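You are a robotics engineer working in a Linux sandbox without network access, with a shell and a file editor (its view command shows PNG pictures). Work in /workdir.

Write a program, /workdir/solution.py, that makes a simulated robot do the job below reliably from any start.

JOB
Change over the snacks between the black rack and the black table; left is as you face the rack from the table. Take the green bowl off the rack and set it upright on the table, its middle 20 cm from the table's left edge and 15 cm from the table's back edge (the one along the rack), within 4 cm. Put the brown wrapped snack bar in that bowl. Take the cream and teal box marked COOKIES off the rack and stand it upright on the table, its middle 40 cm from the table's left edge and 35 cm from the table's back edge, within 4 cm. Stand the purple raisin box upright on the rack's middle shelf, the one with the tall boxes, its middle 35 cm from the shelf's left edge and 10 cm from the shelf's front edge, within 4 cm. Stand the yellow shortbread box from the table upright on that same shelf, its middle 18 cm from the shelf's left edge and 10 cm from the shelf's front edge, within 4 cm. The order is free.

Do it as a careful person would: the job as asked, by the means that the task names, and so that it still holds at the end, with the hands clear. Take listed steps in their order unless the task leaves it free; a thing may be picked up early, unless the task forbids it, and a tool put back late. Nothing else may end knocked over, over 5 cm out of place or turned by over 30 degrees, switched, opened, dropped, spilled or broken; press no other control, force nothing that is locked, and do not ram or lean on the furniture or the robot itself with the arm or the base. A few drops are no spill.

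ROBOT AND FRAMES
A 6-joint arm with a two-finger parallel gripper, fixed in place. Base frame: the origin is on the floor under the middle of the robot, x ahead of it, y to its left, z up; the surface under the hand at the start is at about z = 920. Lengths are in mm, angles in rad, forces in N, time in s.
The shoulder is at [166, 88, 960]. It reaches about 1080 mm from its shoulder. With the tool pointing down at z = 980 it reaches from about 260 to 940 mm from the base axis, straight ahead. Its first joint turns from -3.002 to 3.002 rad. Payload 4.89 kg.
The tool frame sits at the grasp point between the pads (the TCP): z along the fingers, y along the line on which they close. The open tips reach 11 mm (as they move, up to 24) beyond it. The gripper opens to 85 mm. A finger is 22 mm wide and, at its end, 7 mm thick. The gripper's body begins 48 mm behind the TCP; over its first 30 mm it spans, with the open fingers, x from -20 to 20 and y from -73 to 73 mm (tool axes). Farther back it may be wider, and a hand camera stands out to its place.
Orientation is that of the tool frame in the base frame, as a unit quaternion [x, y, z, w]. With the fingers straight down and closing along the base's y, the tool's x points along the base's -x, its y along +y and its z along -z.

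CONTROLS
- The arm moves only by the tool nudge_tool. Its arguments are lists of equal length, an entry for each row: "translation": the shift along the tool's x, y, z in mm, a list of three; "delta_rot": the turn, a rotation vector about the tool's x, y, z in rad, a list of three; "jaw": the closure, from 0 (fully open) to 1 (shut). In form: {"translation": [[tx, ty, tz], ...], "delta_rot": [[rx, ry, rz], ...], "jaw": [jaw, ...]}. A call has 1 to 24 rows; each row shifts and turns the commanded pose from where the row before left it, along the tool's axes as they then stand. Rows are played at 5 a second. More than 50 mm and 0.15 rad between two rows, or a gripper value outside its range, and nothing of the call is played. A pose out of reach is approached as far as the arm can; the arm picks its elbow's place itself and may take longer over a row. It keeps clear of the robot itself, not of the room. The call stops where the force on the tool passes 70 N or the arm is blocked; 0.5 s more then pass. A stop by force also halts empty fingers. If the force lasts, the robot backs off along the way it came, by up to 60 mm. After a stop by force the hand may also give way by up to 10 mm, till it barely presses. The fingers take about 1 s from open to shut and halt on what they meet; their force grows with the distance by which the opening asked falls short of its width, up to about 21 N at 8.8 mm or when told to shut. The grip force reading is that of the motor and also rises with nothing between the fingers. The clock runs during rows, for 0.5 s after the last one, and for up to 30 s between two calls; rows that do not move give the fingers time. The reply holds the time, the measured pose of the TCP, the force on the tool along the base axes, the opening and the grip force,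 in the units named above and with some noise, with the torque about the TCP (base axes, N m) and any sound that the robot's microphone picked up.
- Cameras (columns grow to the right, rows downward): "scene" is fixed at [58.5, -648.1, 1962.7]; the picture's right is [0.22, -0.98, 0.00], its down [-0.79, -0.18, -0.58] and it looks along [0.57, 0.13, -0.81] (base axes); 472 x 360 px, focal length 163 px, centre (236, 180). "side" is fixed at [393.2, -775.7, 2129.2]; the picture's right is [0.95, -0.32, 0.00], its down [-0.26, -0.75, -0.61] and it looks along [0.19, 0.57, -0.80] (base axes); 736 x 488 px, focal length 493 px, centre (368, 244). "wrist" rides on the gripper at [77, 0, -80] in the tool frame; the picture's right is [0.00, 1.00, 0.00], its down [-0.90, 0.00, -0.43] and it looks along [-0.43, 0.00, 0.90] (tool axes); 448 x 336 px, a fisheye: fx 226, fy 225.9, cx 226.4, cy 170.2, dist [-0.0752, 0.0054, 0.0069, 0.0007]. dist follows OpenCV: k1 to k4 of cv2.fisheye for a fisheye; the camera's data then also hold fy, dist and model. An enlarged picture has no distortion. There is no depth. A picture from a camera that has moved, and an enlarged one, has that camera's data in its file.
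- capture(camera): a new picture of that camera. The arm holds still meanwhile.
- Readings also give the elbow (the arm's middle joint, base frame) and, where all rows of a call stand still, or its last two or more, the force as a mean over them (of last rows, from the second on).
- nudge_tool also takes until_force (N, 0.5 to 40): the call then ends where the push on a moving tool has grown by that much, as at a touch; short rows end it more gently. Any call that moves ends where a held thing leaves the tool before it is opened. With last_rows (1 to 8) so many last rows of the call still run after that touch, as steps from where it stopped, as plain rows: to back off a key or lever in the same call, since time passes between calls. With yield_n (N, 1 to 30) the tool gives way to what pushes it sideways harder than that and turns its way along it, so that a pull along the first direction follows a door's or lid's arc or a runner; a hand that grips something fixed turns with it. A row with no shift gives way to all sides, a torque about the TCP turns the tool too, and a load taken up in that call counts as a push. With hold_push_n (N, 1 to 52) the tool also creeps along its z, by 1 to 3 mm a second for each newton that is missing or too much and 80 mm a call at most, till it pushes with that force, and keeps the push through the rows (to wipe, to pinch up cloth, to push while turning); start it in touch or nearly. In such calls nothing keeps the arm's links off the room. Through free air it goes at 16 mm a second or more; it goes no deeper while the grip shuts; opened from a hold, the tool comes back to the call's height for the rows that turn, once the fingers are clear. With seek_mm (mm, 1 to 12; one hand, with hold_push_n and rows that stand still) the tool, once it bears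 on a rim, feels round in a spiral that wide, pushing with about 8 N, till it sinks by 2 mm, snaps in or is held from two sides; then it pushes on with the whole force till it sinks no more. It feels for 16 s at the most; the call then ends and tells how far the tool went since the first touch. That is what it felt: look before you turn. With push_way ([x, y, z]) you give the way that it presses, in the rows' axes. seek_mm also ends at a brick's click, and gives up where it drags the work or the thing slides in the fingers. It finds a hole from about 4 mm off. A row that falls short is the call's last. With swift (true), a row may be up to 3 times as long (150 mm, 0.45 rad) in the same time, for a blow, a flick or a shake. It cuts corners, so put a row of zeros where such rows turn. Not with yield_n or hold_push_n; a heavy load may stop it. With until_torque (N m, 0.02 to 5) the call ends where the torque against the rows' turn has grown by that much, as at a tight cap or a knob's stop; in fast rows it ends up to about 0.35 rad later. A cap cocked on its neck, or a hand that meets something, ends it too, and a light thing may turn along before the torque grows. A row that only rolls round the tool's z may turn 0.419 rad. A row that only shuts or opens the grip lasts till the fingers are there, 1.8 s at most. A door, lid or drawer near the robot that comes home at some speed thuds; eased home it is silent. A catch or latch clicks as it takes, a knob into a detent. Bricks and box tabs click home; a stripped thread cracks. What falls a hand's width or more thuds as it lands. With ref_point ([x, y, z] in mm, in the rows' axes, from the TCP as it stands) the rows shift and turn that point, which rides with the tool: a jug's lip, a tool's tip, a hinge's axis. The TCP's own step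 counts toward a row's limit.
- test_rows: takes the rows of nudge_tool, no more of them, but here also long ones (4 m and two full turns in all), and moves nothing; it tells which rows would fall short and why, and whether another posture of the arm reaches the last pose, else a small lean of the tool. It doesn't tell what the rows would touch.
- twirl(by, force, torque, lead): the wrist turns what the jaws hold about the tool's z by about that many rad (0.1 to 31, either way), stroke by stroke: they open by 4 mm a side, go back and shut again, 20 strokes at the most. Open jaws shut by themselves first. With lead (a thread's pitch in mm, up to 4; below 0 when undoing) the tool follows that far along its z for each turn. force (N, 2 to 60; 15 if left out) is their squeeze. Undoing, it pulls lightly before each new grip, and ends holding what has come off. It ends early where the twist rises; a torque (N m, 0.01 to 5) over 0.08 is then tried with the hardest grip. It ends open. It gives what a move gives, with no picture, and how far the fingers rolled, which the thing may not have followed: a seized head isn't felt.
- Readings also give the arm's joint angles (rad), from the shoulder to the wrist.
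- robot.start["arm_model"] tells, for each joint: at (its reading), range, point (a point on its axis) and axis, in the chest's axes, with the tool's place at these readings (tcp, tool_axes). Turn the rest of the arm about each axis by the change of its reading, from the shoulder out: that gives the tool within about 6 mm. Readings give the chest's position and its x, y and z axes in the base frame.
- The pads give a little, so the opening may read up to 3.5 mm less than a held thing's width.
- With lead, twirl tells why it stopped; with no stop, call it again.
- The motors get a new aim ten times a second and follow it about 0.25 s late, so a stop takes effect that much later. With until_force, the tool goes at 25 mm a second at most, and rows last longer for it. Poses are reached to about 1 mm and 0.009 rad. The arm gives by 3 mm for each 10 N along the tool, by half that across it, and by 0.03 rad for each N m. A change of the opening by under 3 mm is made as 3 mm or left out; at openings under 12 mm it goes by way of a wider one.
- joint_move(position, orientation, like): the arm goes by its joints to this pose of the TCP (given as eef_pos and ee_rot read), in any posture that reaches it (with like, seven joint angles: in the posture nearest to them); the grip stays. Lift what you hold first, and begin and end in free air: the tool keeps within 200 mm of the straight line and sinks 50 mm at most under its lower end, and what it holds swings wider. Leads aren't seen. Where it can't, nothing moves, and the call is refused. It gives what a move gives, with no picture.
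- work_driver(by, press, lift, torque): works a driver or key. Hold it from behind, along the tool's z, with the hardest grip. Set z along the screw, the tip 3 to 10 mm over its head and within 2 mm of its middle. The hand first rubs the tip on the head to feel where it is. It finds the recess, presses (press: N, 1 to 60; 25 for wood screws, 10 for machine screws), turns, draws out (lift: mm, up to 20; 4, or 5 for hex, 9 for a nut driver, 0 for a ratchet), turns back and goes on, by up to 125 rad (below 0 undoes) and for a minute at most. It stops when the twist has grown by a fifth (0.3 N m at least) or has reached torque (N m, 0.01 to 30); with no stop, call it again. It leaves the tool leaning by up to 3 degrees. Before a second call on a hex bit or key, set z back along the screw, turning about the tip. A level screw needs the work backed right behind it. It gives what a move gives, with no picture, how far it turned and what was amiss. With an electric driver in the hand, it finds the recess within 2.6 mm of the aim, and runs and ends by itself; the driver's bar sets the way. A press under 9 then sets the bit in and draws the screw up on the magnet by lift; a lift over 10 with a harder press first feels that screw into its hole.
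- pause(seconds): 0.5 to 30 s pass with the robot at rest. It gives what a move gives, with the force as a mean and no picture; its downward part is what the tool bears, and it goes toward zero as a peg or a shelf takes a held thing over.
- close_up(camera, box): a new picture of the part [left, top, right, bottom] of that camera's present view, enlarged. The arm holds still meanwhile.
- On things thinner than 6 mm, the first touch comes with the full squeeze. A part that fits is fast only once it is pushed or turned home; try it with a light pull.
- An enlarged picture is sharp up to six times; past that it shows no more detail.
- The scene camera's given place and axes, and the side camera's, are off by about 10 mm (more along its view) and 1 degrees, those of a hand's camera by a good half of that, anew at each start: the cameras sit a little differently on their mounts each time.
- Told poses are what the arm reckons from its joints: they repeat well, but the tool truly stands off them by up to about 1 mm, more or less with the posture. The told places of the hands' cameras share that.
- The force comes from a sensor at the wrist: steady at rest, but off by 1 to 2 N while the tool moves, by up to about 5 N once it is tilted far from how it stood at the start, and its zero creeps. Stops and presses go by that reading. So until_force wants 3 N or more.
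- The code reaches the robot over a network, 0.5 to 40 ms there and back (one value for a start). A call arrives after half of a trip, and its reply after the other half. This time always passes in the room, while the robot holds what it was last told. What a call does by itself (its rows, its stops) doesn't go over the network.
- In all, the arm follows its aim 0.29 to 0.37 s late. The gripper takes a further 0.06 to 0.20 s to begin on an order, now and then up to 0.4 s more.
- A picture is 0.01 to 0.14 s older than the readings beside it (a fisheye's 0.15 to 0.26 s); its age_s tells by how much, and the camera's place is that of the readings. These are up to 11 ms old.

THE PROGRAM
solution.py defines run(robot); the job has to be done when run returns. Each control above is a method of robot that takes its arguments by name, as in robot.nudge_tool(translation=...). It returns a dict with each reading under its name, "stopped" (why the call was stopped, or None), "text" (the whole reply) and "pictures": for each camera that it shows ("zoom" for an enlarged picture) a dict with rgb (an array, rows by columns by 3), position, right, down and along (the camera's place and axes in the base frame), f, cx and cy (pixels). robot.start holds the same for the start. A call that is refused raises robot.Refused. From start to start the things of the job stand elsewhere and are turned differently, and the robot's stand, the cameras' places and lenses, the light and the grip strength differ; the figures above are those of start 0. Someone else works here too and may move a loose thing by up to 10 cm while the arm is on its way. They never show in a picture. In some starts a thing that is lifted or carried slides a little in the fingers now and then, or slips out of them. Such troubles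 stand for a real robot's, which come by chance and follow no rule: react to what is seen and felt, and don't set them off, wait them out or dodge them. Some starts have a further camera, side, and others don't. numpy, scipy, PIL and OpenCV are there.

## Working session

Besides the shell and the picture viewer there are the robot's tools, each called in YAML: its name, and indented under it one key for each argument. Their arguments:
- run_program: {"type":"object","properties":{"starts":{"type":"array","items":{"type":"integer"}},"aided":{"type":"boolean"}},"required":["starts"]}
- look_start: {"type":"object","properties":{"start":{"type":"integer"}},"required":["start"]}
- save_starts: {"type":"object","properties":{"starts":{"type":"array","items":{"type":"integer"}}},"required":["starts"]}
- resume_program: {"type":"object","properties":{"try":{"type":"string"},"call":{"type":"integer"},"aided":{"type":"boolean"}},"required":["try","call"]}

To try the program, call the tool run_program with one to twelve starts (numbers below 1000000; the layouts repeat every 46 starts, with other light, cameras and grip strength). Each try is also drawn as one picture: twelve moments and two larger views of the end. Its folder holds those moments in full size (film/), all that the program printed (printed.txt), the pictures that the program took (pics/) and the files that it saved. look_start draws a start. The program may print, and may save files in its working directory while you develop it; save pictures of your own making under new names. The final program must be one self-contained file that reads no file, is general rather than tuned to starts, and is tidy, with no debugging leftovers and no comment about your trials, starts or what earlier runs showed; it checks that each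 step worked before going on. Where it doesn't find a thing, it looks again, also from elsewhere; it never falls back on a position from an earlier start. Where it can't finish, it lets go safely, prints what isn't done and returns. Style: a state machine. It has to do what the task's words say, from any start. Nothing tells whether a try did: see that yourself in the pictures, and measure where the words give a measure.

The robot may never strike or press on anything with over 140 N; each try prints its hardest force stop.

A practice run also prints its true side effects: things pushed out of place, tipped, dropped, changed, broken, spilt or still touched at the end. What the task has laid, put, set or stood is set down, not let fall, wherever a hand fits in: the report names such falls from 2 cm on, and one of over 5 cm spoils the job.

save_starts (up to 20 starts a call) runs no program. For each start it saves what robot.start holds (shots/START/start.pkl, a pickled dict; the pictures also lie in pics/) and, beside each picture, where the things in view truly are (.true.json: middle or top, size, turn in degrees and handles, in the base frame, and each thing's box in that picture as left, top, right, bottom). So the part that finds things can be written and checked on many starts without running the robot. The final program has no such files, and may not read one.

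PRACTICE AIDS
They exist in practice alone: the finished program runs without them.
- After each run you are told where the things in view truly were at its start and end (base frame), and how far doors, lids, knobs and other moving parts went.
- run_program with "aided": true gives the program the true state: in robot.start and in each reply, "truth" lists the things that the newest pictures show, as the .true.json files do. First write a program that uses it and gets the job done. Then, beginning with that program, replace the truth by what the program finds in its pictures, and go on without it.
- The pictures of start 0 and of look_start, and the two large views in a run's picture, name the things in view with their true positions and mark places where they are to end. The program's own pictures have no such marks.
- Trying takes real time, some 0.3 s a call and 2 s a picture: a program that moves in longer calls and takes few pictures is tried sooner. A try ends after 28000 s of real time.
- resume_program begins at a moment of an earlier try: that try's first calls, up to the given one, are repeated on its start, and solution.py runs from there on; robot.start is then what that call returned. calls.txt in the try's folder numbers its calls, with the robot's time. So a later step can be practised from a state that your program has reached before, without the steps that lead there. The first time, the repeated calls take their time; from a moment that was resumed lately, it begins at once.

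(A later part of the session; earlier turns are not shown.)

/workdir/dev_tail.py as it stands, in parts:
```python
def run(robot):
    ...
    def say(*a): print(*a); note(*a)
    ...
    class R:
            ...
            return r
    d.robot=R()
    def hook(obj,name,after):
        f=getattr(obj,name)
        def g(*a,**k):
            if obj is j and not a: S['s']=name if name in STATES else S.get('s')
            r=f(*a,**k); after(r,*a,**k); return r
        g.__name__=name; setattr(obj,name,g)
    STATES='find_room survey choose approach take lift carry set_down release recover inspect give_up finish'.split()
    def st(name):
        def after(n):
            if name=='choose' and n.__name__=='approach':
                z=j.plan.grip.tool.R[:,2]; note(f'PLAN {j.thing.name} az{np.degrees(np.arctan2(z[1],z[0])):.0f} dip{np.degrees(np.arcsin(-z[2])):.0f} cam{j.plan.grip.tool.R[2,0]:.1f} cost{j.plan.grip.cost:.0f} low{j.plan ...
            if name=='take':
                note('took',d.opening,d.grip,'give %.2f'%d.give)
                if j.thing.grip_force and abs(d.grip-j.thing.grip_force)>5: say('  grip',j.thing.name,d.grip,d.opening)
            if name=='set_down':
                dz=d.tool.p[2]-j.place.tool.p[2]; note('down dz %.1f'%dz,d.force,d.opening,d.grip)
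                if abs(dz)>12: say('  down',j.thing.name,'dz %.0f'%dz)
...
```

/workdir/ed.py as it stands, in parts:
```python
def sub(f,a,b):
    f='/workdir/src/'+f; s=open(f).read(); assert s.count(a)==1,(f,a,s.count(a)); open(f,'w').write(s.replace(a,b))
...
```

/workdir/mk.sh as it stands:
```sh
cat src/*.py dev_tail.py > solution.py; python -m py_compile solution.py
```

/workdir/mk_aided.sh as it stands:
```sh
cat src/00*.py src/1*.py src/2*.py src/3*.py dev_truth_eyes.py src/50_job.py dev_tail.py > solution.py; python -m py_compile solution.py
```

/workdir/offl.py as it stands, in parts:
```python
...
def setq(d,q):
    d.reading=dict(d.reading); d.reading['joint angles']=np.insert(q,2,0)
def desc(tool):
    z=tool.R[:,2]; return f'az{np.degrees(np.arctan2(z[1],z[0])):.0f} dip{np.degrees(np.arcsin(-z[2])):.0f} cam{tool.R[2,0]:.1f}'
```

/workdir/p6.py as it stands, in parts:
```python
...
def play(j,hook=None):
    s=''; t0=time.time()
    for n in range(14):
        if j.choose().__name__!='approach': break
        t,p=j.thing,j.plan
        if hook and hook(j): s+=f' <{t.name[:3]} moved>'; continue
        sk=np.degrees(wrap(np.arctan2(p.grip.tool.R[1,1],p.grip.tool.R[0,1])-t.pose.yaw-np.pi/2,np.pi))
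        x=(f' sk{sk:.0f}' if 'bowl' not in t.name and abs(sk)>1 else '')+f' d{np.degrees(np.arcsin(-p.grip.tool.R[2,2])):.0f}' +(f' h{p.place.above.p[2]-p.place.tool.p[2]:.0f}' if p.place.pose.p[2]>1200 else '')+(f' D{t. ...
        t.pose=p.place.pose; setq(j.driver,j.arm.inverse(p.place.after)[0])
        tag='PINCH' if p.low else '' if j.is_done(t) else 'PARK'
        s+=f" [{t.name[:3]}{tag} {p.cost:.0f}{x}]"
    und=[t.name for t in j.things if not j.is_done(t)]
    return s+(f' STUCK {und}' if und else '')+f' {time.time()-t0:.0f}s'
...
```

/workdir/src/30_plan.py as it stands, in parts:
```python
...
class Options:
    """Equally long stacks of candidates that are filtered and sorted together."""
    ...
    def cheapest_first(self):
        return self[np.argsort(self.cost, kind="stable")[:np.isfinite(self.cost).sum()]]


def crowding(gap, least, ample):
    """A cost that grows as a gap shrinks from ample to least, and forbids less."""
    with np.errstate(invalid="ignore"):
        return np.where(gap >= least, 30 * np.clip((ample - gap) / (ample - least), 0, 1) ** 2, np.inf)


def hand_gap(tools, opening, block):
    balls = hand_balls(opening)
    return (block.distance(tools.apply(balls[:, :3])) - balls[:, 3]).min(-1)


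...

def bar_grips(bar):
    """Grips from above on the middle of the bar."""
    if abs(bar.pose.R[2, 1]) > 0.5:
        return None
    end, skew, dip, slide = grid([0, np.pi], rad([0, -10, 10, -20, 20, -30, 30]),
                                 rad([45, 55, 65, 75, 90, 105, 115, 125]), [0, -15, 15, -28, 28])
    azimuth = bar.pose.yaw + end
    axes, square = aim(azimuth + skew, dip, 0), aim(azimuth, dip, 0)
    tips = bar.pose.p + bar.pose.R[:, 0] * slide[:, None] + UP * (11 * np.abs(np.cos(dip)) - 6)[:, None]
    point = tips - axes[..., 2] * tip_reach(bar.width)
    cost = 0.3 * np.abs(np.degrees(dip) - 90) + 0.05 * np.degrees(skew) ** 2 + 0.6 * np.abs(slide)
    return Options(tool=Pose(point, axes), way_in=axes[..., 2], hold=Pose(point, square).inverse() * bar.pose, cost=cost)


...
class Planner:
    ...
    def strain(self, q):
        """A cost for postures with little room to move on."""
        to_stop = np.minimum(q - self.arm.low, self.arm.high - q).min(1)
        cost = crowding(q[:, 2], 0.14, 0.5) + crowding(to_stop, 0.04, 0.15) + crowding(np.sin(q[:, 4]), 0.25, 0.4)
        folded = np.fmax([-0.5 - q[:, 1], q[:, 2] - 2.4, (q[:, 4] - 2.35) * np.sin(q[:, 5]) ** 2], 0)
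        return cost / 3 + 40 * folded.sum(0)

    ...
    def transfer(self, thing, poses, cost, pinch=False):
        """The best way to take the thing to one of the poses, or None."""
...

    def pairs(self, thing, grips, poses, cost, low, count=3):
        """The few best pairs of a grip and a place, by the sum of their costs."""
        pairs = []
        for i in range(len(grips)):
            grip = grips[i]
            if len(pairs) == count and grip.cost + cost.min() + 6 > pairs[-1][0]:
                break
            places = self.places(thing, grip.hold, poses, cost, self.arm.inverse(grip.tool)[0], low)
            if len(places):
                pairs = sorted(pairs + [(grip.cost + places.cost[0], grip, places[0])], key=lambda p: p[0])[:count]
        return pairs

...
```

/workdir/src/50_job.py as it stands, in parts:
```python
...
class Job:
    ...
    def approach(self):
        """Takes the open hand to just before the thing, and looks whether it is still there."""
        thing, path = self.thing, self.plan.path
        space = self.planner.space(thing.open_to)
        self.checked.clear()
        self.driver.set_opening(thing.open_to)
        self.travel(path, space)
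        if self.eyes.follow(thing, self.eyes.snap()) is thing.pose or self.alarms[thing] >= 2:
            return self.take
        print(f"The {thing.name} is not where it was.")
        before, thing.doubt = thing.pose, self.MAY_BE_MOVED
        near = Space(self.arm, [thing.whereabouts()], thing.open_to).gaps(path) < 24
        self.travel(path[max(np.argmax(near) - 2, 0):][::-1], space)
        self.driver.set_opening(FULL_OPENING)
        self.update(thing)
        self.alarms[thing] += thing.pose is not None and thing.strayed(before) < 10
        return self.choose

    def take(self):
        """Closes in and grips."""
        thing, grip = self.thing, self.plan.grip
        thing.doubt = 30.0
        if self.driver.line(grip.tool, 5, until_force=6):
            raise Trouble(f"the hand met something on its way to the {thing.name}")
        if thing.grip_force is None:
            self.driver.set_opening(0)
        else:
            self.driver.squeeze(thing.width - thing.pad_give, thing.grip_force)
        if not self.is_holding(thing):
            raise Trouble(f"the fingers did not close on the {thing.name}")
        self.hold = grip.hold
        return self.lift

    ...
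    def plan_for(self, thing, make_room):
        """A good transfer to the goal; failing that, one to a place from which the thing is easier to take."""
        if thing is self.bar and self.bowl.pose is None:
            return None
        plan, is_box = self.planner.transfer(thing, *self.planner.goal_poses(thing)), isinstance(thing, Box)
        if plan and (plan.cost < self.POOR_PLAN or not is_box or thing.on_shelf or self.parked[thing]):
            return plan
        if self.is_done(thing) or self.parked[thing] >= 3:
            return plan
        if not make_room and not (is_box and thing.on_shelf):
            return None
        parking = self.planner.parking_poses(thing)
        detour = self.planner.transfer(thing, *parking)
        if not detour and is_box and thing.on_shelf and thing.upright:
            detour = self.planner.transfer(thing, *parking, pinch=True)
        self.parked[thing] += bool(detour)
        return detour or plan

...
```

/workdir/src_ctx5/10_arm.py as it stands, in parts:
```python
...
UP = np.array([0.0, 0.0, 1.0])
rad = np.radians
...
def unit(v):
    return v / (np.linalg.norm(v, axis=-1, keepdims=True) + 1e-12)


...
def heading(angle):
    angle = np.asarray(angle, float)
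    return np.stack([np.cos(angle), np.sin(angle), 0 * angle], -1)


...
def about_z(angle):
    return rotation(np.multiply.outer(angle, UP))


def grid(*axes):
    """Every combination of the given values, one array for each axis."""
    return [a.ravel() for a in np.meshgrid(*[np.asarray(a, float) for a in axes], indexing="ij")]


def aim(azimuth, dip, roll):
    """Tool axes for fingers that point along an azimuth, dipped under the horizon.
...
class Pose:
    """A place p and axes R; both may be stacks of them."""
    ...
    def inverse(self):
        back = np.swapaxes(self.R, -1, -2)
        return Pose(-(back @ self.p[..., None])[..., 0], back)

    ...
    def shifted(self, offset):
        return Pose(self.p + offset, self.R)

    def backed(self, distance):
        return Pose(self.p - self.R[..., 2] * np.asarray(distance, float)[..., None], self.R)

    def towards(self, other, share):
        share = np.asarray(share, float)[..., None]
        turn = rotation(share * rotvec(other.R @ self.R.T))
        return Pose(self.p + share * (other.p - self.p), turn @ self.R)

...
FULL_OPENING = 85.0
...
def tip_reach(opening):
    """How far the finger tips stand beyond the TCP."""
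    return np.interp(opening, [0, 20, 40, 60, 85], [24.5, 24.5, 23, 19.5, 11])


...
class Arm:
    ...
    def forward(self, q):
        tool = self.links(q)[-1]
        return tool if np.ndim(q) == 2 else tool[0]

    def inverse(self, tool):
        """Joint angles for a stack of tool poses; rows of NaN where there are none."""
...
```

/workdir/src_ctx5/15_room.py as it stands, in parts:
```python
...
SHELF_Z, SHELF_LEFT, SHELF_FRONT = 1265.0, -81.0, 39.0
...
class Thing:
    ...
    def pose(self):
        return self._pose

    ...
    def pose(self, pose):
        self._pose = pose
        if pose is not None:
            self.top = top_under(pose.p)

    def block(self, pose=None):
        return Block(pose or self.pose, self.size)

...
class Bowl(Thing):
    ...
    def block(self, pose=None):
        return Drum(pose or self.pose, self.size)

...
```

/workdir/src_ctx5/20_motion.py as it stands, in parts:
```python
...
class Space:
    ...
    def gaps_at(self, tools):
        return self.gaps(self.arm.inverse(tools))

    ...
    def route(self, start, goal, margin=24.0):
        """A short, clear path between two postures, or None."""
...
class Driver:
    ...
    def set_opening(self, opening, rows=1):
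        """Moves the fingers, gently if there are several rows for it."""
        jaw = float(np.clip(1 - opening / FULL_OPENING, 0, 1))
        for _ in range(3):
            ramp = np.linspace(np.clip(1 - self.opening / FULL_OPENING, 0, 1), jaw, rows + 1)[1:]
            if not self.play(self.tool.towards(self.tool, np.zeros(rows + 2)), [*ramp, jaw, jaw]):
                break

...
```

View /workdir/v/a.png

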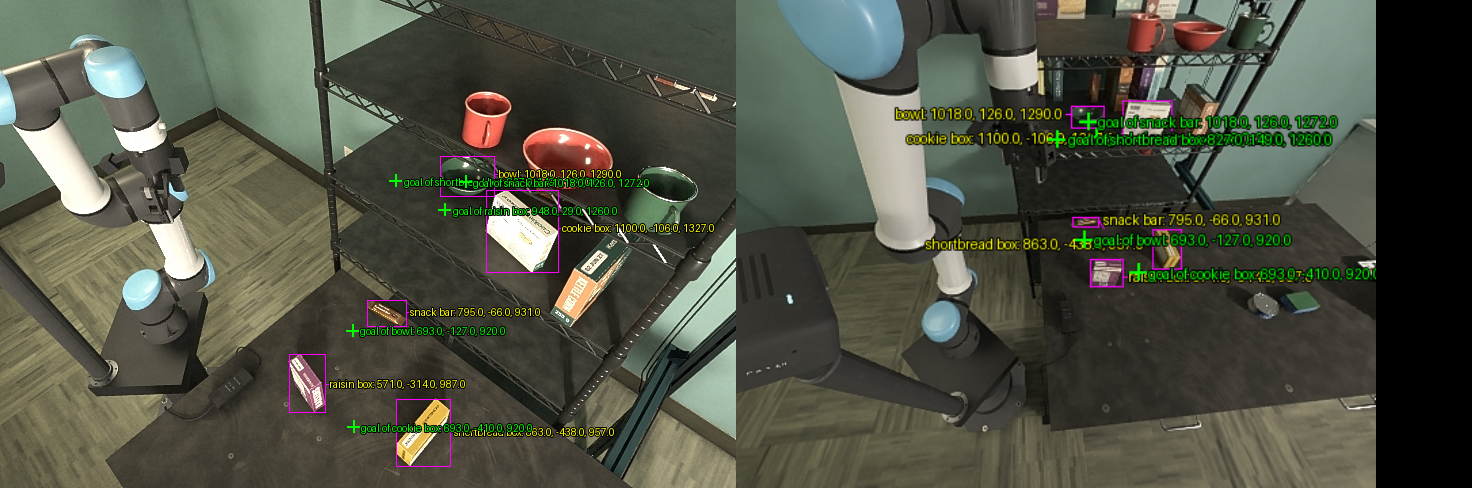

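```bash
cd /workdir; python - <<'E'
from ed import *
sub('30_plan.py','''def bar_grips(bar):''','''def box_strokes(thing):
    """Strokes of the shut fingers that catch the far corner of a box's end and swing that end forward."""
    pose, (length, thickness, height) = thing.pose, thing.size
    end, skew, dip, roll, level, cover = grid([0, np.pi], rad(np.arange(-76, 77, 2.5)), rad(np.arange(5, 33, 2.5)),
                                              rad([0, 90, 180, 270]), [35, 48, 62], [12, 18, 26])
    azimuth, side = pose.yaw + end, np.sign(skew)
    corner = pose.p - heading(azimuth) * length / 2 + heading(azimuth + side * np.pi / 2) * thickness / 2
    way_in = heading(azimuth + skew)
    tips = corner + way_in * cover[:, None] + heading(azimuth + skew + side * np.pi / 2) * 19
    tool = Pose(tips + UP * (level - height / 2)[:, None], aim(azimuth + skew, dip, roll)).backed(tip_reach(0 * dip))
    cost = np.degrees(np.abs(skew)) + 0.1 * level - cover + 12 * np.cos(roll) ** 2
    cost[(hand_gap(tool, 0, thing.block()) < 3) | (np.abs(skew) < rad(35))] = np.inf
    return Options(tool=tool, way_in=way_in, pull=heading(azimuth - side * rad(70)) * 85, cost=cost)


def bar_grips(bar):''')
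sub('30_plan.py','''    def pairs(self''','''    def stroke(self, thing):
        """The best way to swing round a box that the fingers cannot take as it stands, or None."""
        strokes = box_strokes(thing).cheapest_first()
        strokes.cost += self.strain(self.arm.inverse(strokes.tool))
        strokes.before = strokes.tool.shifted(-strokes.way_in * thing.run_up)
        for name, space in (("tool", self.space(0, thing)), ("before", self.space(FULL_OPENING, thing))):
            for share in (0, 1):
                strokes = strokes.cheapest_first()
                strokes.cost += crowding(space.gaps_at(getattr(strokes, name).shifted(share * strokes.pull)), 6, 18)
        strokes = strokes.cheapest_first()
        for stroke in (strokes[i] for i in range(min(len(strokes), 3))):
            path = self.space(FULL_OPENING).route(self.driver.joints, self.arm.inverse(stroke.before)[0])
            if path is not None:
                return SimpleNamespace(stroke=stroke, grip=None, path=path)
        return None

    def pairs(self''')
sub('50_job.py','''            return self.take
''','''            return self.swing_round if self.plan.grip is None else self.take
''')
sub('50_job.py','''    def take(self):''','''    def swing_round(self):
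        """Turns a box with a stroke of the shut fingers."""
        stroke, line = self.plan.stroke, self.driver.line
        self.thing.doubt = 40.0
        self.driver.set_opening(0)
        if not line(stroke.tool, 5, until_force=6):
            line(stroke.tool.shifted(stroke.pull), 4, until_force=8)
            line(self.driver.tool.towards(stroke.tool, 0.15), 5)
        line(self.driver.tool.shifted(stroke.before.p - stroke.tool.p), 8)
        self.driver.set_opening(FULL_OPENING)
        return self.choose

    def take(self):''')
sub('50_job.py','''            detour = self.planner.transfer(thing, *parking, pinch=True)
''','''            detour = self.planner.transfer(thing, *parking, pinch=True) or self.planner.stroke(thing)
''')
sub('50_job.py','self.parked[thing] >= 3','self.parked[thing] >= 4')
s=open('dev_tail.py').read()
s=s.replace("approach take lift","approach swing_round take lift").replace("            if name=='choose' and n.__name__=='approach':\n","            if name=='choose' and n.__name__=='approach' and j.plan.grip is None: say('  STROKE',j.thing.pose.p,np.degrees(j.thing.pose.yaw).round(),j.plan.stroke.tool.p,j.plan.stroke.tool.R.round(2).tolist())\n            elif name=='choose' and n.__name__=='approach':\n")
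open('dev_tail.py','w').write(s)
s=open('p6.py').read()
s=s.replace("        sk=np.degrees","""        if p.grip is None:
            k=p.stroke; sg=np.sign(np.cross(k.tool.p-t.pose.p,k.pull)[2]); piv=t.pose.p+unit((t.pose.p-k.tool.p)*[1,1,0])*30
            t.pose=Pose(piv+unit(k.pull)*10,about_z(sg*rad(28)))*t.pose.shifted(-piv); setq(j.driver,j.arm.inverse(k.before.shifted(k.pull))[0])
            s+=f' [STROKE {k.cost:.0f} {desc(k.tool)} h{k.tool.p[2]-SHELF_Z:.0f}]'; continue
        sk=np.degrees""")
open('p6.py','w').write(s)
E
python p6.py '[10]'; sh mk.sh
```

```text
10: [gre 43 d42] [STROKE 87 az57 dip18 cam-0.0 h69] [coo 44 sk8 d21 D40] [sho 30 d30 h52 D40] [rai 12 d24 h52 D50] [sna 28 d90] 3s
```

run_program:
  starts: [56,102,148,104,1013,1035,1022,1023,1052]
  aided: true

```text
start 56: the program ran to its end; ended at 599 s after 254 calls; force stops 0; side effects: none; picture: runs/051_start56/film.png
truly, at the start (base frame, mm): bowl middle [1018.0, 126.0, 1290.0], turned -41.0 degrees; black table top [886.0, -694.0, 920.0], turned -45.0 degrees; cookie box middle [1100.0, -106.0, 1327.0], turned 120.0 degrees; raisin box middle [571.0, -314.0, 987.0], turned 125.0 degrees; rack's box shelf top [1154.0, 118.0, 1265.0], turned -45.0 degrees; shortbread box middle [863.0, -438.0, 957.0], turned 45.0 degrees; snack bar middle [795.0, -66.0, 931.0], turned -35.0 degrees
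truly, at the end (base frame, mm): bowl middle [689.0, -127.0, 945.0], turned 64.0 degrees; black table top [886.0, -694.0, 920.0], turned -45.0 degrees; cookie box middle [694.0, -404.0, 982.0], turned -125.0 degrees; raisin box middle [945.0, 30.0, 1332.0], turned -165.0 degrees; rack's box shelf top [1154.0, 118.0, 1265.0], turned -45.0 degrees; shortbread box middle [825.0, 151.0, 1302.0], turned 75.0 degrees; snack bar middle [681.0, -127.0, 959.0], turned 0.0 degrees; mug middle [967.0, -90.0, 1614.0], turned -98.0 degrees; bowl middle [1088.0, -197.0, 1602.0], turned -45.0 degrees
  STROKE [ 473.   151.7 1327. ] -14.0 [ 377.4  192.7 1335.4] [[-0.79, 0.21, 0.58], [0.61, 0.27, 0.74], [-0.0, 0.94, -0.34]]
  STROKE [ 488.  139. 1327.] -9.0 [ 389.6  175.2 1335.4] [[-0.73, 0.23, 0.64], [0.68, 0.25, 0.69], [-0.0, 0.94, -0.34]]
All done.
t 599 real 503 pics 55 room [2.1 0.7 0.1]

start 102: the program ran to its end; ended at 604 s after 256 calls; force stops 0; side effects: none; picture: runs/051_start102/film.png
truly, at the start (base frame, mm): bowl middle [1018.0, 126.0, 1290.0], turned -42.0 degrees; black table top [886.0, -694.0, 920.0], turned -45.0 degrees; cookie box middle [1100.0, -107.0, 1327.0], turned 120.0 degrees; raisin box middle [571.0, -314.0, 987.0], turned 125.0 degrees; rack's box shelf top [1154.0, 118.0, 1265.0], turned -45.0 degrees; shortbread box middle [863.0, -438.0, 957.0], turned 45.0 degrees; snack bar middle [795.0, -66.0, 931.0], turned -35.0 degrees
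truly, at the end (base frame, mm): bowl middle [695.0, -129.0, 945.0], turned 64.0 degrees; black table top [886.0, -694.0, 920.0], turned -45.0 degrees; cookie box middle [692.0, -412.0, 982.0], turned -126.0 degrees; raisin box middle [949.0, 27.0, 1332.0], turned -165.0 degrees; rack's box shelf top [1154.0, 118.0, 1265.0], turned -45.0 degrees; shortbread box middle [830.0, 147.0, 1302.0], turned 74.0 degrees; snack bar middle [685.0, -126.0, 959.0], turned 0.0 degrees; mug middle [967.0, -91.0, 1614.0], turned -98.0 degrees; bowl middle [1088.0, -197.0, 1602.0], turned -45.0 degrees
  tune 5 fit 0.75 [19.1  9.2  1.4]
  STROKE [ 470.   151.7 1327. ] 165.0 [ 374.3  191.2 1334.4] [[-0.84, 0.17, 0.52], [0.55, 0.25, 0.8], [-0.0, 0.95, -0.3]]
  STROKE [ 486.2  139.  1327. ] 170.0 [ 388.2  176.2 1335.4] [[-0.73, 0.24, 0.65], [0.69, 0.25, 0.68], [-0.0, 0.94, -0.34]]
  down cookie box dz 19
All done.
t 604 real 482 pics 55 room [-1.2 -1.4  0.3]

start 148: the program ran to its end; ended at 729 s after 311 calls; force stops 0; side effects: none; picture: runs/051_start148/film.png
truly, at the start (base frame, mm): bowl middle [1018.0, 126.0, 1290.0], turned -41.0 degrees; black table top [886.0, -694.0, 920.0], turned -45.0 degrees; cookie box middle [1100.0, -106.0, 1327.0], turned 120.0 degrees; raisin box middle [571.0, -314.0, 987.0], turned 125.0 degrees; rack's box shelf top [1154.0, 118.0, 1265.0], turned -45.0 degrees; shortbread box middle [863.0, -438.0, 957.0], turned 45.0 degrees; snack bar middle [795.0, -66.0, 931.0], turned -35.0 degrees
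truly, at the end (base frame, mm): bowl middle [691.0, -125.0, 945.0], turned 105.0 degrees; cookie box middle [690.0, -410.0, 982.0], turned -135.0 degrees; raisin box middle [946.0, 30.0, 1332.0], turned -176.0 degrees; rack's box shelf top [1154.0, 118.0, 1265.0], turned -45.0 degrees; shortbread box middle [825.0, 150.0, 1302.0], turned 75.0 degrees; snack bar middle [682.0, -125.0, 959.0], turned 0.0 degrees; mug middle [967.0, -90.0, 1614.0], turned -98.0 degrees; bowl middle [1088.0, -197.0, 1602.0], turned -45.0 degrees
truly, parts that move: pastry box flap turns from 0 (shut) to 170 (open) degrees: -0 at the start, -0 to -0 on the way, -0 at the end
  tune 5 fit 0.75 [-0.4  2.5 -0.6]
  follow 13 green bowl [85. 20.  0.] err [-89.8 -13.6   0. ]
The green bowl is not where it was.
  STROKE [ 474.2  152.2 1327. ] 166.0 [ 378.4  192.8 1335.4] [[-0.79, 0.21, 0.57], [0.61, 0.27, 0.74], [-0.0, 0.94, -0.34]]
  down cookie box dz 20
  TEXT carry ['heard: thud']
  PLAY carry stopped in row 11: the held thing left the tool; the command [ 284.1 -256.5 1288.6] aim [ 320.7 -199.6 1410.7] 
carry: the raisin box has left the fingers
All done.
t 729 real 547 pics 63 room [ 2.1 -0.1  0.1]

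start 104: the program ran to its end; ended at 635 s after 268 calls; force stops 0; side effects: none; picture: runs/051_start104/film.png
truly, at the start (base frame, mm): bowl middle [879.0, 18.0, 1290.0], turned -92.0 degrees; black table top [745.0, -764.0, 920.0], turned -45.0 degrees; cookie box middle [948.0, -208.0, 1327.0], turned -112.0 degrees; raisin box middle [433.0, -386.0, 987.0], turned -94.0 degrees; rack's box shelf top [1012.0, 47.0, 1265.0], turned -45.0 degrees; shortbread box middle [681.0, -570.0, 957.0], turned -100.0 degrees; snack bar middle [879.0, -412.0, 931.0], turned -21.0 degrees
truly, at the end (base frame, mm): bowl middle [549.0, -198.0, 945.0], turned 2.0 degrees; black table top [745.0, -764.0, 920.0], turned -45.0 degrees; cookie box middle [552.0, -478.0, 982.0], turned -145.0 degrees; raisin box middle [803.0, -41.0, 1332.0], turned -5.0 degrees; rack's box shelf top [1012.0, 47.0, 1265.0], turned -45.0 degrees; shortbread box middle [685.0, 80.0, 1302.0], turned 35.0 degrees; snack bar middle [538.0, -193.0, 958.0], turned -30.0 degrees; mug middle [825.0, -161.0, 1614.0], turned -98.0 degrees; bowl middle [947.0, -268.0, 1602.0], turned -45.0 degrees; kettle corn box middle [1081.0, -326.0, 1345.0], turned 41.0 degrees
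truly, parts that move: left table drawer slides from 0 (shut) to 330 (open) mm: 0 at the start, 0 to 0 on the way, 0 at the end
All done.
t 635 real 502 pics 55 room [1.6 0.7 0.1]

start 1013: the program ran to its end; ended at 623 s after 265 calls; force stops 0; side effects: none; picture: runs/051_start1013/film.png
truly, at the start (base frame, mm): bowl middle [769.0, -549.0, 1290.0], turned -2.0 degrees; black table top [86.0, -967.0, 920.0], turned -90.0 degrees; cookie box middle [696.0, -708.0, 1327.0], turned 31.0 degrees; raisin box middle [214.0, -473.0, 987.0], turned -57.0 degrees; rack's box shelf top [849.0, -583.0, 1265.0], turned -90.0 degrees; shortbread box middle [318.0, -779.0, 957.0], turned -4.0 degrees; snack bar middle [377.0, -660.0, 931.0], turned -56.0 degrees
truly, at the end (base frame, mm): bowl middle [345.0, -430.0, 945.0], turned 113.0 degrees; black table top [86.0, -967.0, 920.0], turned -90.0 degrees; cookie box middle [149.0, -630.0, 982.0], turned 20.0 degrees; raisin box middle [635.0, -498.0, 1332.0], turned 150.0 degrees; rack's box shelf top [849.0, -583.0, 1265.0], turned -90.0 degrees; shortbread box middle [637.0, -328.0, 1302.0], turned 40.0 degrees; snack bar middle [338.0, -419.0, 958.0], turned -60.0 degrees; mug middle [569.0, -598.0, 1614.0], turned -143.0 degrees; bowl middle [580.0, -759.0, 1602.0], turned -90.0 degrees
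truly, parts that move: pastry box flap turns from 0 (shut) to 170 (open) degrees: -0 at the start, -0 to -0 on the way, -0 at the end
All done.
t 623 real 527 pics 53 room [-0.6  3.5 -0.2]

start 1035: the program ran to its end; ended at 476 s after 204 calls; force stops 0; side effects: none; picture: runs/051_start1035/film.png
truly, at the start (base frame, mm): bowl middle [797.0, -26.0, 1290.0], turned 0.0 degrees; black table top [745.0, -764.0, 920.0], turned -45.0 degrees; cookie box middle [953.0, -191.0, 1327.0], turned 154.0 degrees; raisin box middle [425.0, -339.0, 987.0], turned -76.0 degrees; rack's box shelf top [1012.0, 47.0, 1265.0], turned -45.0 degrees; shortbread box middle [723.0, -517.0, 957.0], turned 37.0 degrees; snack bar middle [769.0, -345.0, 931.0], turned 98.0 degrees
truly, at the end (base frame, mm): bowl middle [551.0, -197.0, 945.0], turned 110.0 degrees; black table top [745.0, -764.0, 920.0], turned -45.0 degrees; cookie box middle [550.0, -480.0, 982.0], turned -145.0 degrees; raisin box middle [801.0, -44.0, 1332.0], turned 15.0 degrees; rack's box shelf top [1012.0, 47.0, 1265.0], turned -45.0 degrees; shortbread box middle [683.0, 81.0, 1302.0], turned 85.0 degrees; snack bar middle [542.0, -194.0, 959.0], turned -15.0 degrees; mug middle [825.0, -161.0, 1614.0], turned -98.0 degrees; bowl middle [947.0, -268.0, 1602.0], turned -45.0 degrees
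truly, parts that move: pastry box flap turns from 0 (shut) to 170 (open) degrees: -0 at the start, -0 to -0 on the way, -0 at the end
All done.
t 476 real 388 pics 45 room [1.2 3.1 0.1]

start 1022: the program ran to its end; ended at 604 s after 257 calls; force stops 0; side effects: none; picture: runs/051_start1022/film.png
truly, at the start (base frame, mm): bowl middle [1018.0, 126.0, 1290.0], turned -41.0 degrees; black table top [886.0, -694.0, 920.0], turned -45.0 degrees; cookie box middle [1100.0, -106.0, 1327.0], turned 120.0 degrees; raisin box middle [571.0, -314.0, 987.0], turned 125.0 degrees; rack's box shelf top [1154.0, 118.0, 1265.0], turned -45.0 degrees; shortbread box middle [863.0, -438.0, 957.0], turned 45.0 degrees; snack bar middle [795.0, -66.0, 931.0], turned -35.0 degrees
truly, at the end (base frame, mm): bowl middle [691.0, -124.0, 945.0], turned 61.0 degrees; black table top [886.0, -694.0, 920.0], turned -45.0 degrees; cookie box middle [692.0, -408.0, 982.0], turned -125.0 degrees; raisin box middle [945.0, 30.0, 1332.0], turned -165.0 degrees; rack's box shelf top [1154.0, 118.0, 1265.0], turned -45.0 degrees; shortbread box middle [825.0, 151.0, 1302.0], turned 75.0 degrees; snack bar middle [682.0, -125.0, 959.0], turned 0.0 degrees; mug middle [967.0, -90.0, 1614.0], turned -98.0 degrees; bowl middle [1088.0, -197.0, 1602.0], turned -45.0 degrees
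truly, parts that move: pastry box flap turns from 0 (shut) to 170 (open) degrees: -0 at the start, -0 to -0 on the way, -0 at the end; left table drawer slides from 0 (shut) to 330 (open) mm: 0 at the start, 0 to 0 on the way, 0 at the end
  STROKE [ 475.3  151.  1327. ] 165.0 [ 379.6  190.5 1334.4] [[-0.84, 0.17, 0.52], [0.55, 0.25, 0.8], [-0.0, 0.95, -0.3]]
  STROKE [ 494.   134.2 1327. ] -8.0 [ 395.   169.1 1335.4] [[-0.72, 0.24, 0.65], [0.69, 0.25, 0.68], [-0.0, 0.94, -0.34]]
All done.
t 604 real 472 pics 55 room [ 2.  -1.4  0. ]

start 1023: the program ran to its end; ended at 896 s after 380 calls; force stops 0; side effects: green bowl tipped; cookie box tipped; cookie box was dropped, not set down; picture: runs/051_start1023/film.png
truly, at the start (base frame, mm): bowl middle [856.0, -32.0, 1290.0], turned 59.0 degrees; black table top [780.0, -729.0, 920.0], turned -45.0 degrees; cookie box middle [995.0, -155.0, 1327.0], turned 165.0 degrees; raisin box middle [479.0, -349.0, 987.0], turned -140.0 degrees; rack's box shelf top [1048.0, 82.0, 1265.0], turned -45.0 degrees; shortbread box middle [725.0, -530.0, 957.0], turned 67.0 degrees; snack bar middle [844.0, -292.0, 931.0], turned -158.0 degrees
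truly, at the end (base frame, mm): bowl middle [583.0, -160.0, 945.0], turned 129.0 degrees; black table top [780.0, -729.0, 920.0], turned -45.0 degrees; cookie box middle [768.0, -314.0, 949.0], turned -75.0 degrees; raisin box middle [837.0, -3.0, 1332.0], turned -145.0 degrees; rack's box shelf top [1048.0, 82.0, 1265.0], turned -45.0 degrees; shortbread box middle [720.0, 119.0, 1302.0], turned -125.0 degrees; snack bar middle [859.0, -298.0, 931.0], turned -154.0 degrees; mug middle [860.0, -126.0, 1614.0], turned -98.0 degrees
truly, parts that move: pastry box flap turns from 0 (shut) to 170 (open) degrees: -0 at the start, -0 to -0 on the way, -0 at the end
, [0.0, 1.0, -0.0004], [-0.0012, 0.0004, 1.0]]")
carry: the arm fell short
  PLAY lift None [ 365. -414. 1109.] aim [ 365.5 -419.3 1126.3] ([-1.27, 0.62, 0.96, 0.76, 0.82, -2.58], ".26, 0.0, -0.28]\nopening: 34.0\ngrasp_force: 9.6\njoint angles: [-1.272, 0.616, 0.0, 0.965, 0.756, 0.819, -2.578]\nelbow: [139.0, -233.1, 1307.0]\njoints allow a turn about the tool's z of: [5.585, -0.349]\nchest position: [-0.1, 0.0, 960.0]\nchest axes: [[1.0, 0.0, 0.0], [0.0, 1.0, 0.0], [0.0, 0.0, 1.0]]")
  TEXT carry ['heard: thud']
  PLAY carry stopped in row 24: the held thing left the tool; the command [ 280.3   73.7 1400.6] aim [ 278.5   75.8 1401. ] 
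carry: the cookie box has left the fingers
  search 20 cookie box 2 merit 0.31 None None err None
  search 22 cookie box 2 merit 0.55 None None err None
  search 25 cookie box 3 merit 0.98 None None err None
  search 28 cookie box 3 merit 1.70 [ 418. -163.  982.] yaw 150 tilt 0 err [ -2.2 -38.8   0.1]
  search 30 cookie box 2 merit 1.44 [ 424. -168.  982.] yaw 151 tilt 0 err [  6.1 -40.2   0.9]
  misses 30 green bowl [ 7.4 -4.7  0. ]
  search 32 green bowl 2 merit 1.68 [ 188. -151.  944.] yaw 120 tilt 0 err [11.4  0.2  0. ]
  follow 35 cookie box None err [  6.1 -40.2   0.9]
The cookie box is not where it was.
  search 37 cookie box 2 merit 1.52 [ 414. -163.  982.] yaw 147 tilt 0 err [ -5.9 -41.   -2.5]
  search 39 cookie box 2 merit 1.55 [ 418. -165.  982.] yaw 149 tilt 0 err [ -1.2 -40.6  -0.7]
  misses 39 green bowl [6.7 1.2 0. ]
  search 43 green bowl 2 merit 1.48 [ 186. -156.  944.] yaw 0 tilt 0 err [13.   5.9  0. ]
  follow 44 cookie box None err [ -1.2 -40.6  -0.7]
The cookie box is not where it was.
  search 46 cookie box 2 merit 1.52 [ 422. -169.  982.] yaw 151 tilt 0 err [  4.4 -41.6   1.4]
  misses 48 green bowl [13.   5.9  0. ]
  misses 59 green bowl [1.4 1.1 0. ]
  search 61 green bowl 2 merit 1.71 [ 195. -163.  944.] yaw 0 tilt 0 err [ 3.3 11.8  0. ]
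  search 63 green bowl 2 merit 1.38 [ 192. -161.  944.] yaw 0 tilt 0 err [7.  9.4 0. ]
set_down: the raisin box has left the fingers
  search 73 green bowl 2 merit 1.52 [ 204. -161.  944.] yaw 0 tilt 0 err [-5.3  8.5  0. ]
  search 75 snack bar 2 merit 2.15 None None err None
  search 77 snack bar 2 merit 2.14 None None err None
  search 80 snack bar 3 merit 2.11 None None err None
  search 83 snack bar 3 merit 1.63 None None err None
  search 86 snack bar 3 merit 2.07 None None err None
Not done: cookie box, snack bar
t 896 real 835 pics 91 room [ 4.1 -0.7 -0.1]

start 1052: the program ran to its end; ended at 504 s after 212 calls; force stops 0; side effects: none; picture: runs/051_start1052/film.png
truly, at the start (base frame, mm): bowl middle [693.0, -23.0, 1290.0], turned -109.0 degrees; black table top [674.0, -765.0, 920.0], turned -45.0 degrees; cookie box middle [919.0, -179.0, 1327.0], turned 0.0 degrees; raisin box middle [346.0, -402.0, 987.0], turned -4.0 degrees; rack's box shelf top [942.0, 47.0, 1265.0], turned -45.0 degrees; shortbread box middle [621.0, -547.0, 957.0], turned 21.0 degrees; snack bar middle [727.0, -324.0, 931.0], turned 136.0 degrees
truly, at the end (base frame, mm): bowl middle [481.0, -197.0, 945.0], turned 12.0 degrees; black table top [674.0, -765.0, 920.0], turned -45.0 degrees; cookie box middle [481.0, -481.0, 982.0], turned 24.0 degrees; raisin box middle [734.0, -44.0, 1332.0], turned -136.0 degrees; rack's box shelf top [942.0, 47.0, 1265.0], turned -45.0 degrees; shortbread box middle [612.0, 79.0, 1302.0], turned 85.0 degrees; snack bar middle [472.0, -198.0, 959.0], turned 0.0 degrees; mug middle [754.0, -161.0, 1614.0], turned -98.0 degrees; bowl middle [876.0, -268.0, 1602.0], turned -45.0 degrees
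truly, parts that move: pastry box flap turns from 0 (shut) to 170 (open) degrees: -0 at the start, -0 to -0 on the way, -0 at the end; left table drawer slides from 0 (shut) to 330 (open) mm: 0 at the start, 0 to 0 on the way, 0 at the end
All done.
t 504 real 407 pics 45 room [0.8 3.3 0.1]
```

```bash
cd /workdir; sed -n '14,34p' runs/051_start1023/notes.txt | cut -c1-520; grep -n -B1 -A3 STROKE runs/051_start56/notes.txt runs/051_start148/notes.txt | cut -c1-150 | cut -d/ -f2-; sed -n '68,90p' runs/051_start1023/calls.txt | cut -c1-200
```

```text
[110] took 3.6 21.0 give 0.39
[128] down dz 6.0 [ 0.5 -0.8  1.5] 2.7 20.4
[144] tune 16 fit 1.02 mount [ 3.7  5.5  5.4  1.1 -1.3  1.9] roomerr [ 4.1 -0.7 -0.1]
[144]   search 15 green bowl 2 merit 2.13 [ 193. -146.  944.] yaw 120 tilt 0 err [-1.1 -2.7  0. ]
[167]   search 17 cookie box 2 merit 1.85 [ 487.  144. 1327.] yaw 29 tilt 0 err [-0.2 -1.8 -0.5]
[167] PLAN cookie box az29 dip30 cam-0.9 cost28 lowFalse to [ 400. -350.  982.]
[176]   follow 18 cookie box same err [-0.2 -1.8 -0.5]
[182]    ask 39.3 39.3 0.2
[184]    ask 29.8 34.0 12.1
[184] took 34.0 12.1 give 0.39
[196]   PLAY carry None [ 399.4 -412.6 1074.7] aim [ 400. -413. 1056.] ([-1.27, 0.57, 1.14, 1.09, 0.72, -2.33], "9]\nopening: 35.2\ngrasp_force: 13.5\njoint angles: [-1.269, 0.574, 0.0, 1.136, 1.094, 0.724, -2.33]\nelbow: [135.1, -218.3, 1317.0]\njoints allow a turn about the tool's z of: [5.411, -0.524]\nchest position: [-0.6, 1.0, 959.9]\nchest axes: [[1.0, 0.0, 0.0006], [0.0, 1.0, -0.0012], [-0.0006, 0.0012, 1.0]]")
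[198]   PLAY lift None [ 355.5 -417.6 1108.5] aim [ 354.4 -412.2 1126.7] ([-1.31, 0.48, 1.19, 0.96, 0.73, -2.43], "6, -0.03, -0.32]\nopening: 34.3\ngrasp_force: 12.2\njoint angles: [-1.312, 0.483, 0.0, 1.189, 0.956, 0.731, -2.433]\nelbow: [116.9, -189.0, 1335.9]\njoints allow a turn about the tool's z of: [5.411, -0.524]\nchest position: [0.1, 0.1, 960.0]\nchest axes: [[1.0, 0.0, 0.0], [0.0, 1.0, 0.0], [0.0, 0.0, 1.0]]")
[202]   PLAY carry None [ 388.  -414.1 1075.3] aim [ 389.1 -412.  1056. ] ([-1.3, 0.46, 1.34, 1.31, 0.65, -2.16], "07]\nopening: 35.2\ngrasp_force: 13.4\njoint angles: [-1.299, 0.459, 0.0, 1.342, 1.309, 0.653, -2.159]\nelbow: [117.0, -180.1, 1340.9]\njoints allow a turn about the tool's z of: [5.236, -0.873]\nchest position: [-0.7, 0.7, 959.8]\nchest axes: [[1.0, 0.0, 0.0009], [0.0, 1.0, -0.001], [-0.0009, 0.001, 1.0]]")
[204]   PLAY lift None [ 389.2 -413.9 1108.1] aim [ 388.  -414.1 1127.3] ([-1.31, 0.45, 1.29, 1.21, 0.62, -2.19], "8, -0.02, -0.36]\nopening: 34.0\ngrasp_force: 10.6\njoint angles: [-1.307, 0.447, 0.0, 1.286, 1.206, 0.62, -2.194]\nelbow: [115.0, -175.0, 1343.1]\njoints allow a turn about the tool's z of: [5.236, -0.873]\nchest position: [0.1, -0.1, 960.1]\nchest axes: [[1.0, 0.0, 0.0], [0.0, 1.0, 0.0], [0.0, 0.0, 1.0]]")
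[208]   PLAY carry None [ 377.8 -411.5 1074.8] aim [ 378.5 -409.2 1056. ] ([-1.32, 0.34, 1.57, 1.64, 0.58, -1.91], "]\nopening: 35.2\ngrasp_force: 12.5\njoint angles: [-1.321, 0.339, 0.0, 1.574, 1.642, 0.583, -1.906]\nelbow: [102.0, -134.9, 1361.1]\njoints allow a turn about the tool's z of: [4.887, -1.047]\nchest position: [-0.6, 0.7, 959.9]\nchest axes: [[1.0, 0.0, 0.0008], [0.0, 1.0, -0.0009], [-0.0008, 0.0009, 1.0]]")
[211]   PLAY lift None [ 332.9 -411.2 1108.3] aim [ 332.8 -411.2 1126.8] ([-1.37, 0.23, 1.62, 1.46, 0.57, -2.02], "0.27, 0.03, -0.29]\nopening: 34.0\ngrasp_force: 10.2\njoint angles: [-1.37, 0.227, 0.0, 1.621, 1.461, 0.567, -2.023]\nelbow: [85.8, -92.0, 1374.0]\njoints allow a turn about the tool's z of: [5.061, -1.047]\nchest position: [0.1, -0.0, 959.9]\nchest axes: [[1.0, 0.0, 0.0], [0.0, 1.0, 0.0], [0.0, 0.0, 1.0]]")
[219]   PLAY carry None [ 420.9 -414.3 1068.5] aim [ 421.5 -409.2 1056. ] ([-1.2, 0.9, 0.56, 0.62, 0.92, -2.63], "ing: 34.9\ngrasp_force: 13.0\njoint angles: [-1.203, 0.897, 0.0, 0.555, 0.62, 0.915, -2.634]\nelbow: [186.1, -307.9, 1225.1]\njoints allow a turn about the tool's z of: [5.585, -0.349]\nchest position: [-0.5, 0.3, 959.9]\nchest axes: [[1.0, 0.0001, 0.0009], [-0.0001, 1.0, -0.0004], [-0.0009, 0.0004, 1.0]]")
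[222]   PLAY lift None [ 421.7 -412.1 1108. ] aim [ 420.9 -414.3 1120.5] ([-1.2, 0.97, 0.32, 0.41, 0.9, -2.67], ".27, 0.0, -0.26]\nopening: 35.2\ngrasp_force: 13.1\njoint angles: [-1.204, 0.972, 0.0, 0.323, 0.412, 0.899, -2.669]\nelbow: [191.9, -326.0, 1199.0]\njoints allow a turn about the tool's z of: [5.585, -0.349]\nchest position: [0.0, 0.2, 959.9]\nchest axes: [[1.0, 0.0, 0.0], [0.0, 1.0, 0.0], [0.0, 0.0, 1.0]]")
[230]   PLAY carry None [ 410.5 -420.1 1074.3] aim [ 410.9 -412.  1056. ] ([-1.24, 0.73, 0.86, 0.84, 0.82, -2.51], "3]\nopening: 35.2\ngrasp_force: 14.7\njoint angles: [-1.244, 0.726, 0.0, 0.86, 0.843, 0.822, -2.506]\nelbow: [156.9, -265.0, 1277.9]\njoints allow a turn about the tool's z of: [5.585, -0.524]\nchest position: [-1.0, 0.5, 960.0]\nchest axes: [[1.0, 0.0, 0.0012], [0.0, 1.0, -0.0004], [-0.0012, 0.0004, 1.0]]")
[234]   PLAY lift None [ 365. -414. 1109.] aim [ 365.5 -419.3 1126.3] ([-1.27, 0.62, 0.96, 0.76, 0.82, -2.58], ".26, 0.0, -0.28]\nopening: 34.0\ngrasp_force: 9.6\njoint angles: [-1.272, 0.616, 0.0, 0.965, 0.756, 0.819, -2.578]\nelbow: [139.0, -233.1, 1307.0]\njoints allow a turn about the tool's z of: [5.585, -0.349]\nchest position: [-0.1, 0.0, 960.0]\nchest axes: [[1.0, 0.0, 0.0], [0.0, 1.0, 0.0], [0.0, 0.0, 1.0]]")
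[245]   TEXT carry ['heard: thud']
051_start56/notes.txt-18-[170]   search 17 cookie box 2 merit 1.95 [ 473.  152. 1327.] yaw -14 tilt 0 err [0.6 2.2 0.5]
051_start56/notes.txt:19:[170]   STROKE [ 473.   151.7 1327. ] -14.0 [ 377.4  192.7 1335.4] [[-0.79, 0.21, 0.58], [0.61, 0.27, 0.74], [-0.0, 0.94
051_start56/notes.txt-20-[176]   follow 18 cookie box same err [0.6 2.2 0.5]
051_start56/notes.txt-21-[212]   search 20 cookie box 2 merit 2.03 [ 488.  140. 1327.] yaw 169 tilt 0 err [ 1.   0.8 -1.7]
051_start56/notes.txt-22-[223]   search 22 cookie box 2 merit 1.93 [ 488.  139. 1327.] yaw -9 tilt 0 err [ 0.8  1.4 -0.4]
051_start56/notes.txt:23:[223]   STROKE [ 488.  139. 1327.] -9.0 [ 389.6  175.2 1335.4] [[-0.73, 0.23, 0.64], [0.68, 0.25, 0.69], [-0.0, 0.94, -0
051_start56/notes.txt-24-[229]   follow 23 cookie box same err [ 0.8  1.4 -0.4]
051_start56/notes.txt-25-[265]   search 25 cookie box 2 merit 1.97 [ 512.  104. 1327.] yaw 12 tilt 0 err [ 0.5 -0.  -1.2]
051_start56/notes.txt-26-[276]   search 27 cookie box 2 merit 1.82 [ 512.  102. 1327.] yaw 12 tilt 0 err [ 1.   1.7 -1.1]
--
051_start148/notes.txt-23-[223]   search 22 cookie box 2 merit 2.27 [ 474.  152. 1327.] yaw 166 tilt 0 err [0.1 0.6 0.8]
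051_start148/notes.txt:24:[223]   STROKE [ 474.2  152.2 1327. ] 166.0 [ 378.4  192.8 1335.4] [[-0.79, 0.21, 0.57], [0.61, 0.27, 0.74], [-0.0, 0.9
051_start148/notes.txt-25-[234]   follow 23 cookie box same err [0.1 0.6 0.8]
051_start148/notes.txt-26-[272]   search 25 cookie box 2 merit 2.09 [ 492.  135. 1327.] yaw 173 tilt 0 err [ 0.6  0.5 -0.4]
051_start148/notes.txt-27-[293]   search 27 cookie box 2 merit 2.01 [ 493.  136. 1327.] yaw 173 tilt 0 err [ 0.  -0.2 -0.4]
68 166.2 s nudge_tool
69 167.2 s pause
70 167.2 s capture
71 169.6 s nudge_tool
72 174.5 s nudge_tool
73 175.5 s pause
74 175.6 s capture
75 179.6 s nudge_tool
76 181.7 s nudge_tool
77 183.8 s nudge_tool
78 186.7 s nudge_tool
79 191.2 s nudge_tool
80 195.5 s nudge_tool
81 198.5 s nudge_tool
82 201.8 s nudge_tool
83 204.3 s nudge_tool
84 208.4 s nudge_tool
85 211.4 s nudge_tool
86 215.4 s nudge_tool
87 219.1 s nudge_tool
88 221.5 s nudge_tool
89 225.8 s nudge_tool
90 230.5 s nudge_tool
```

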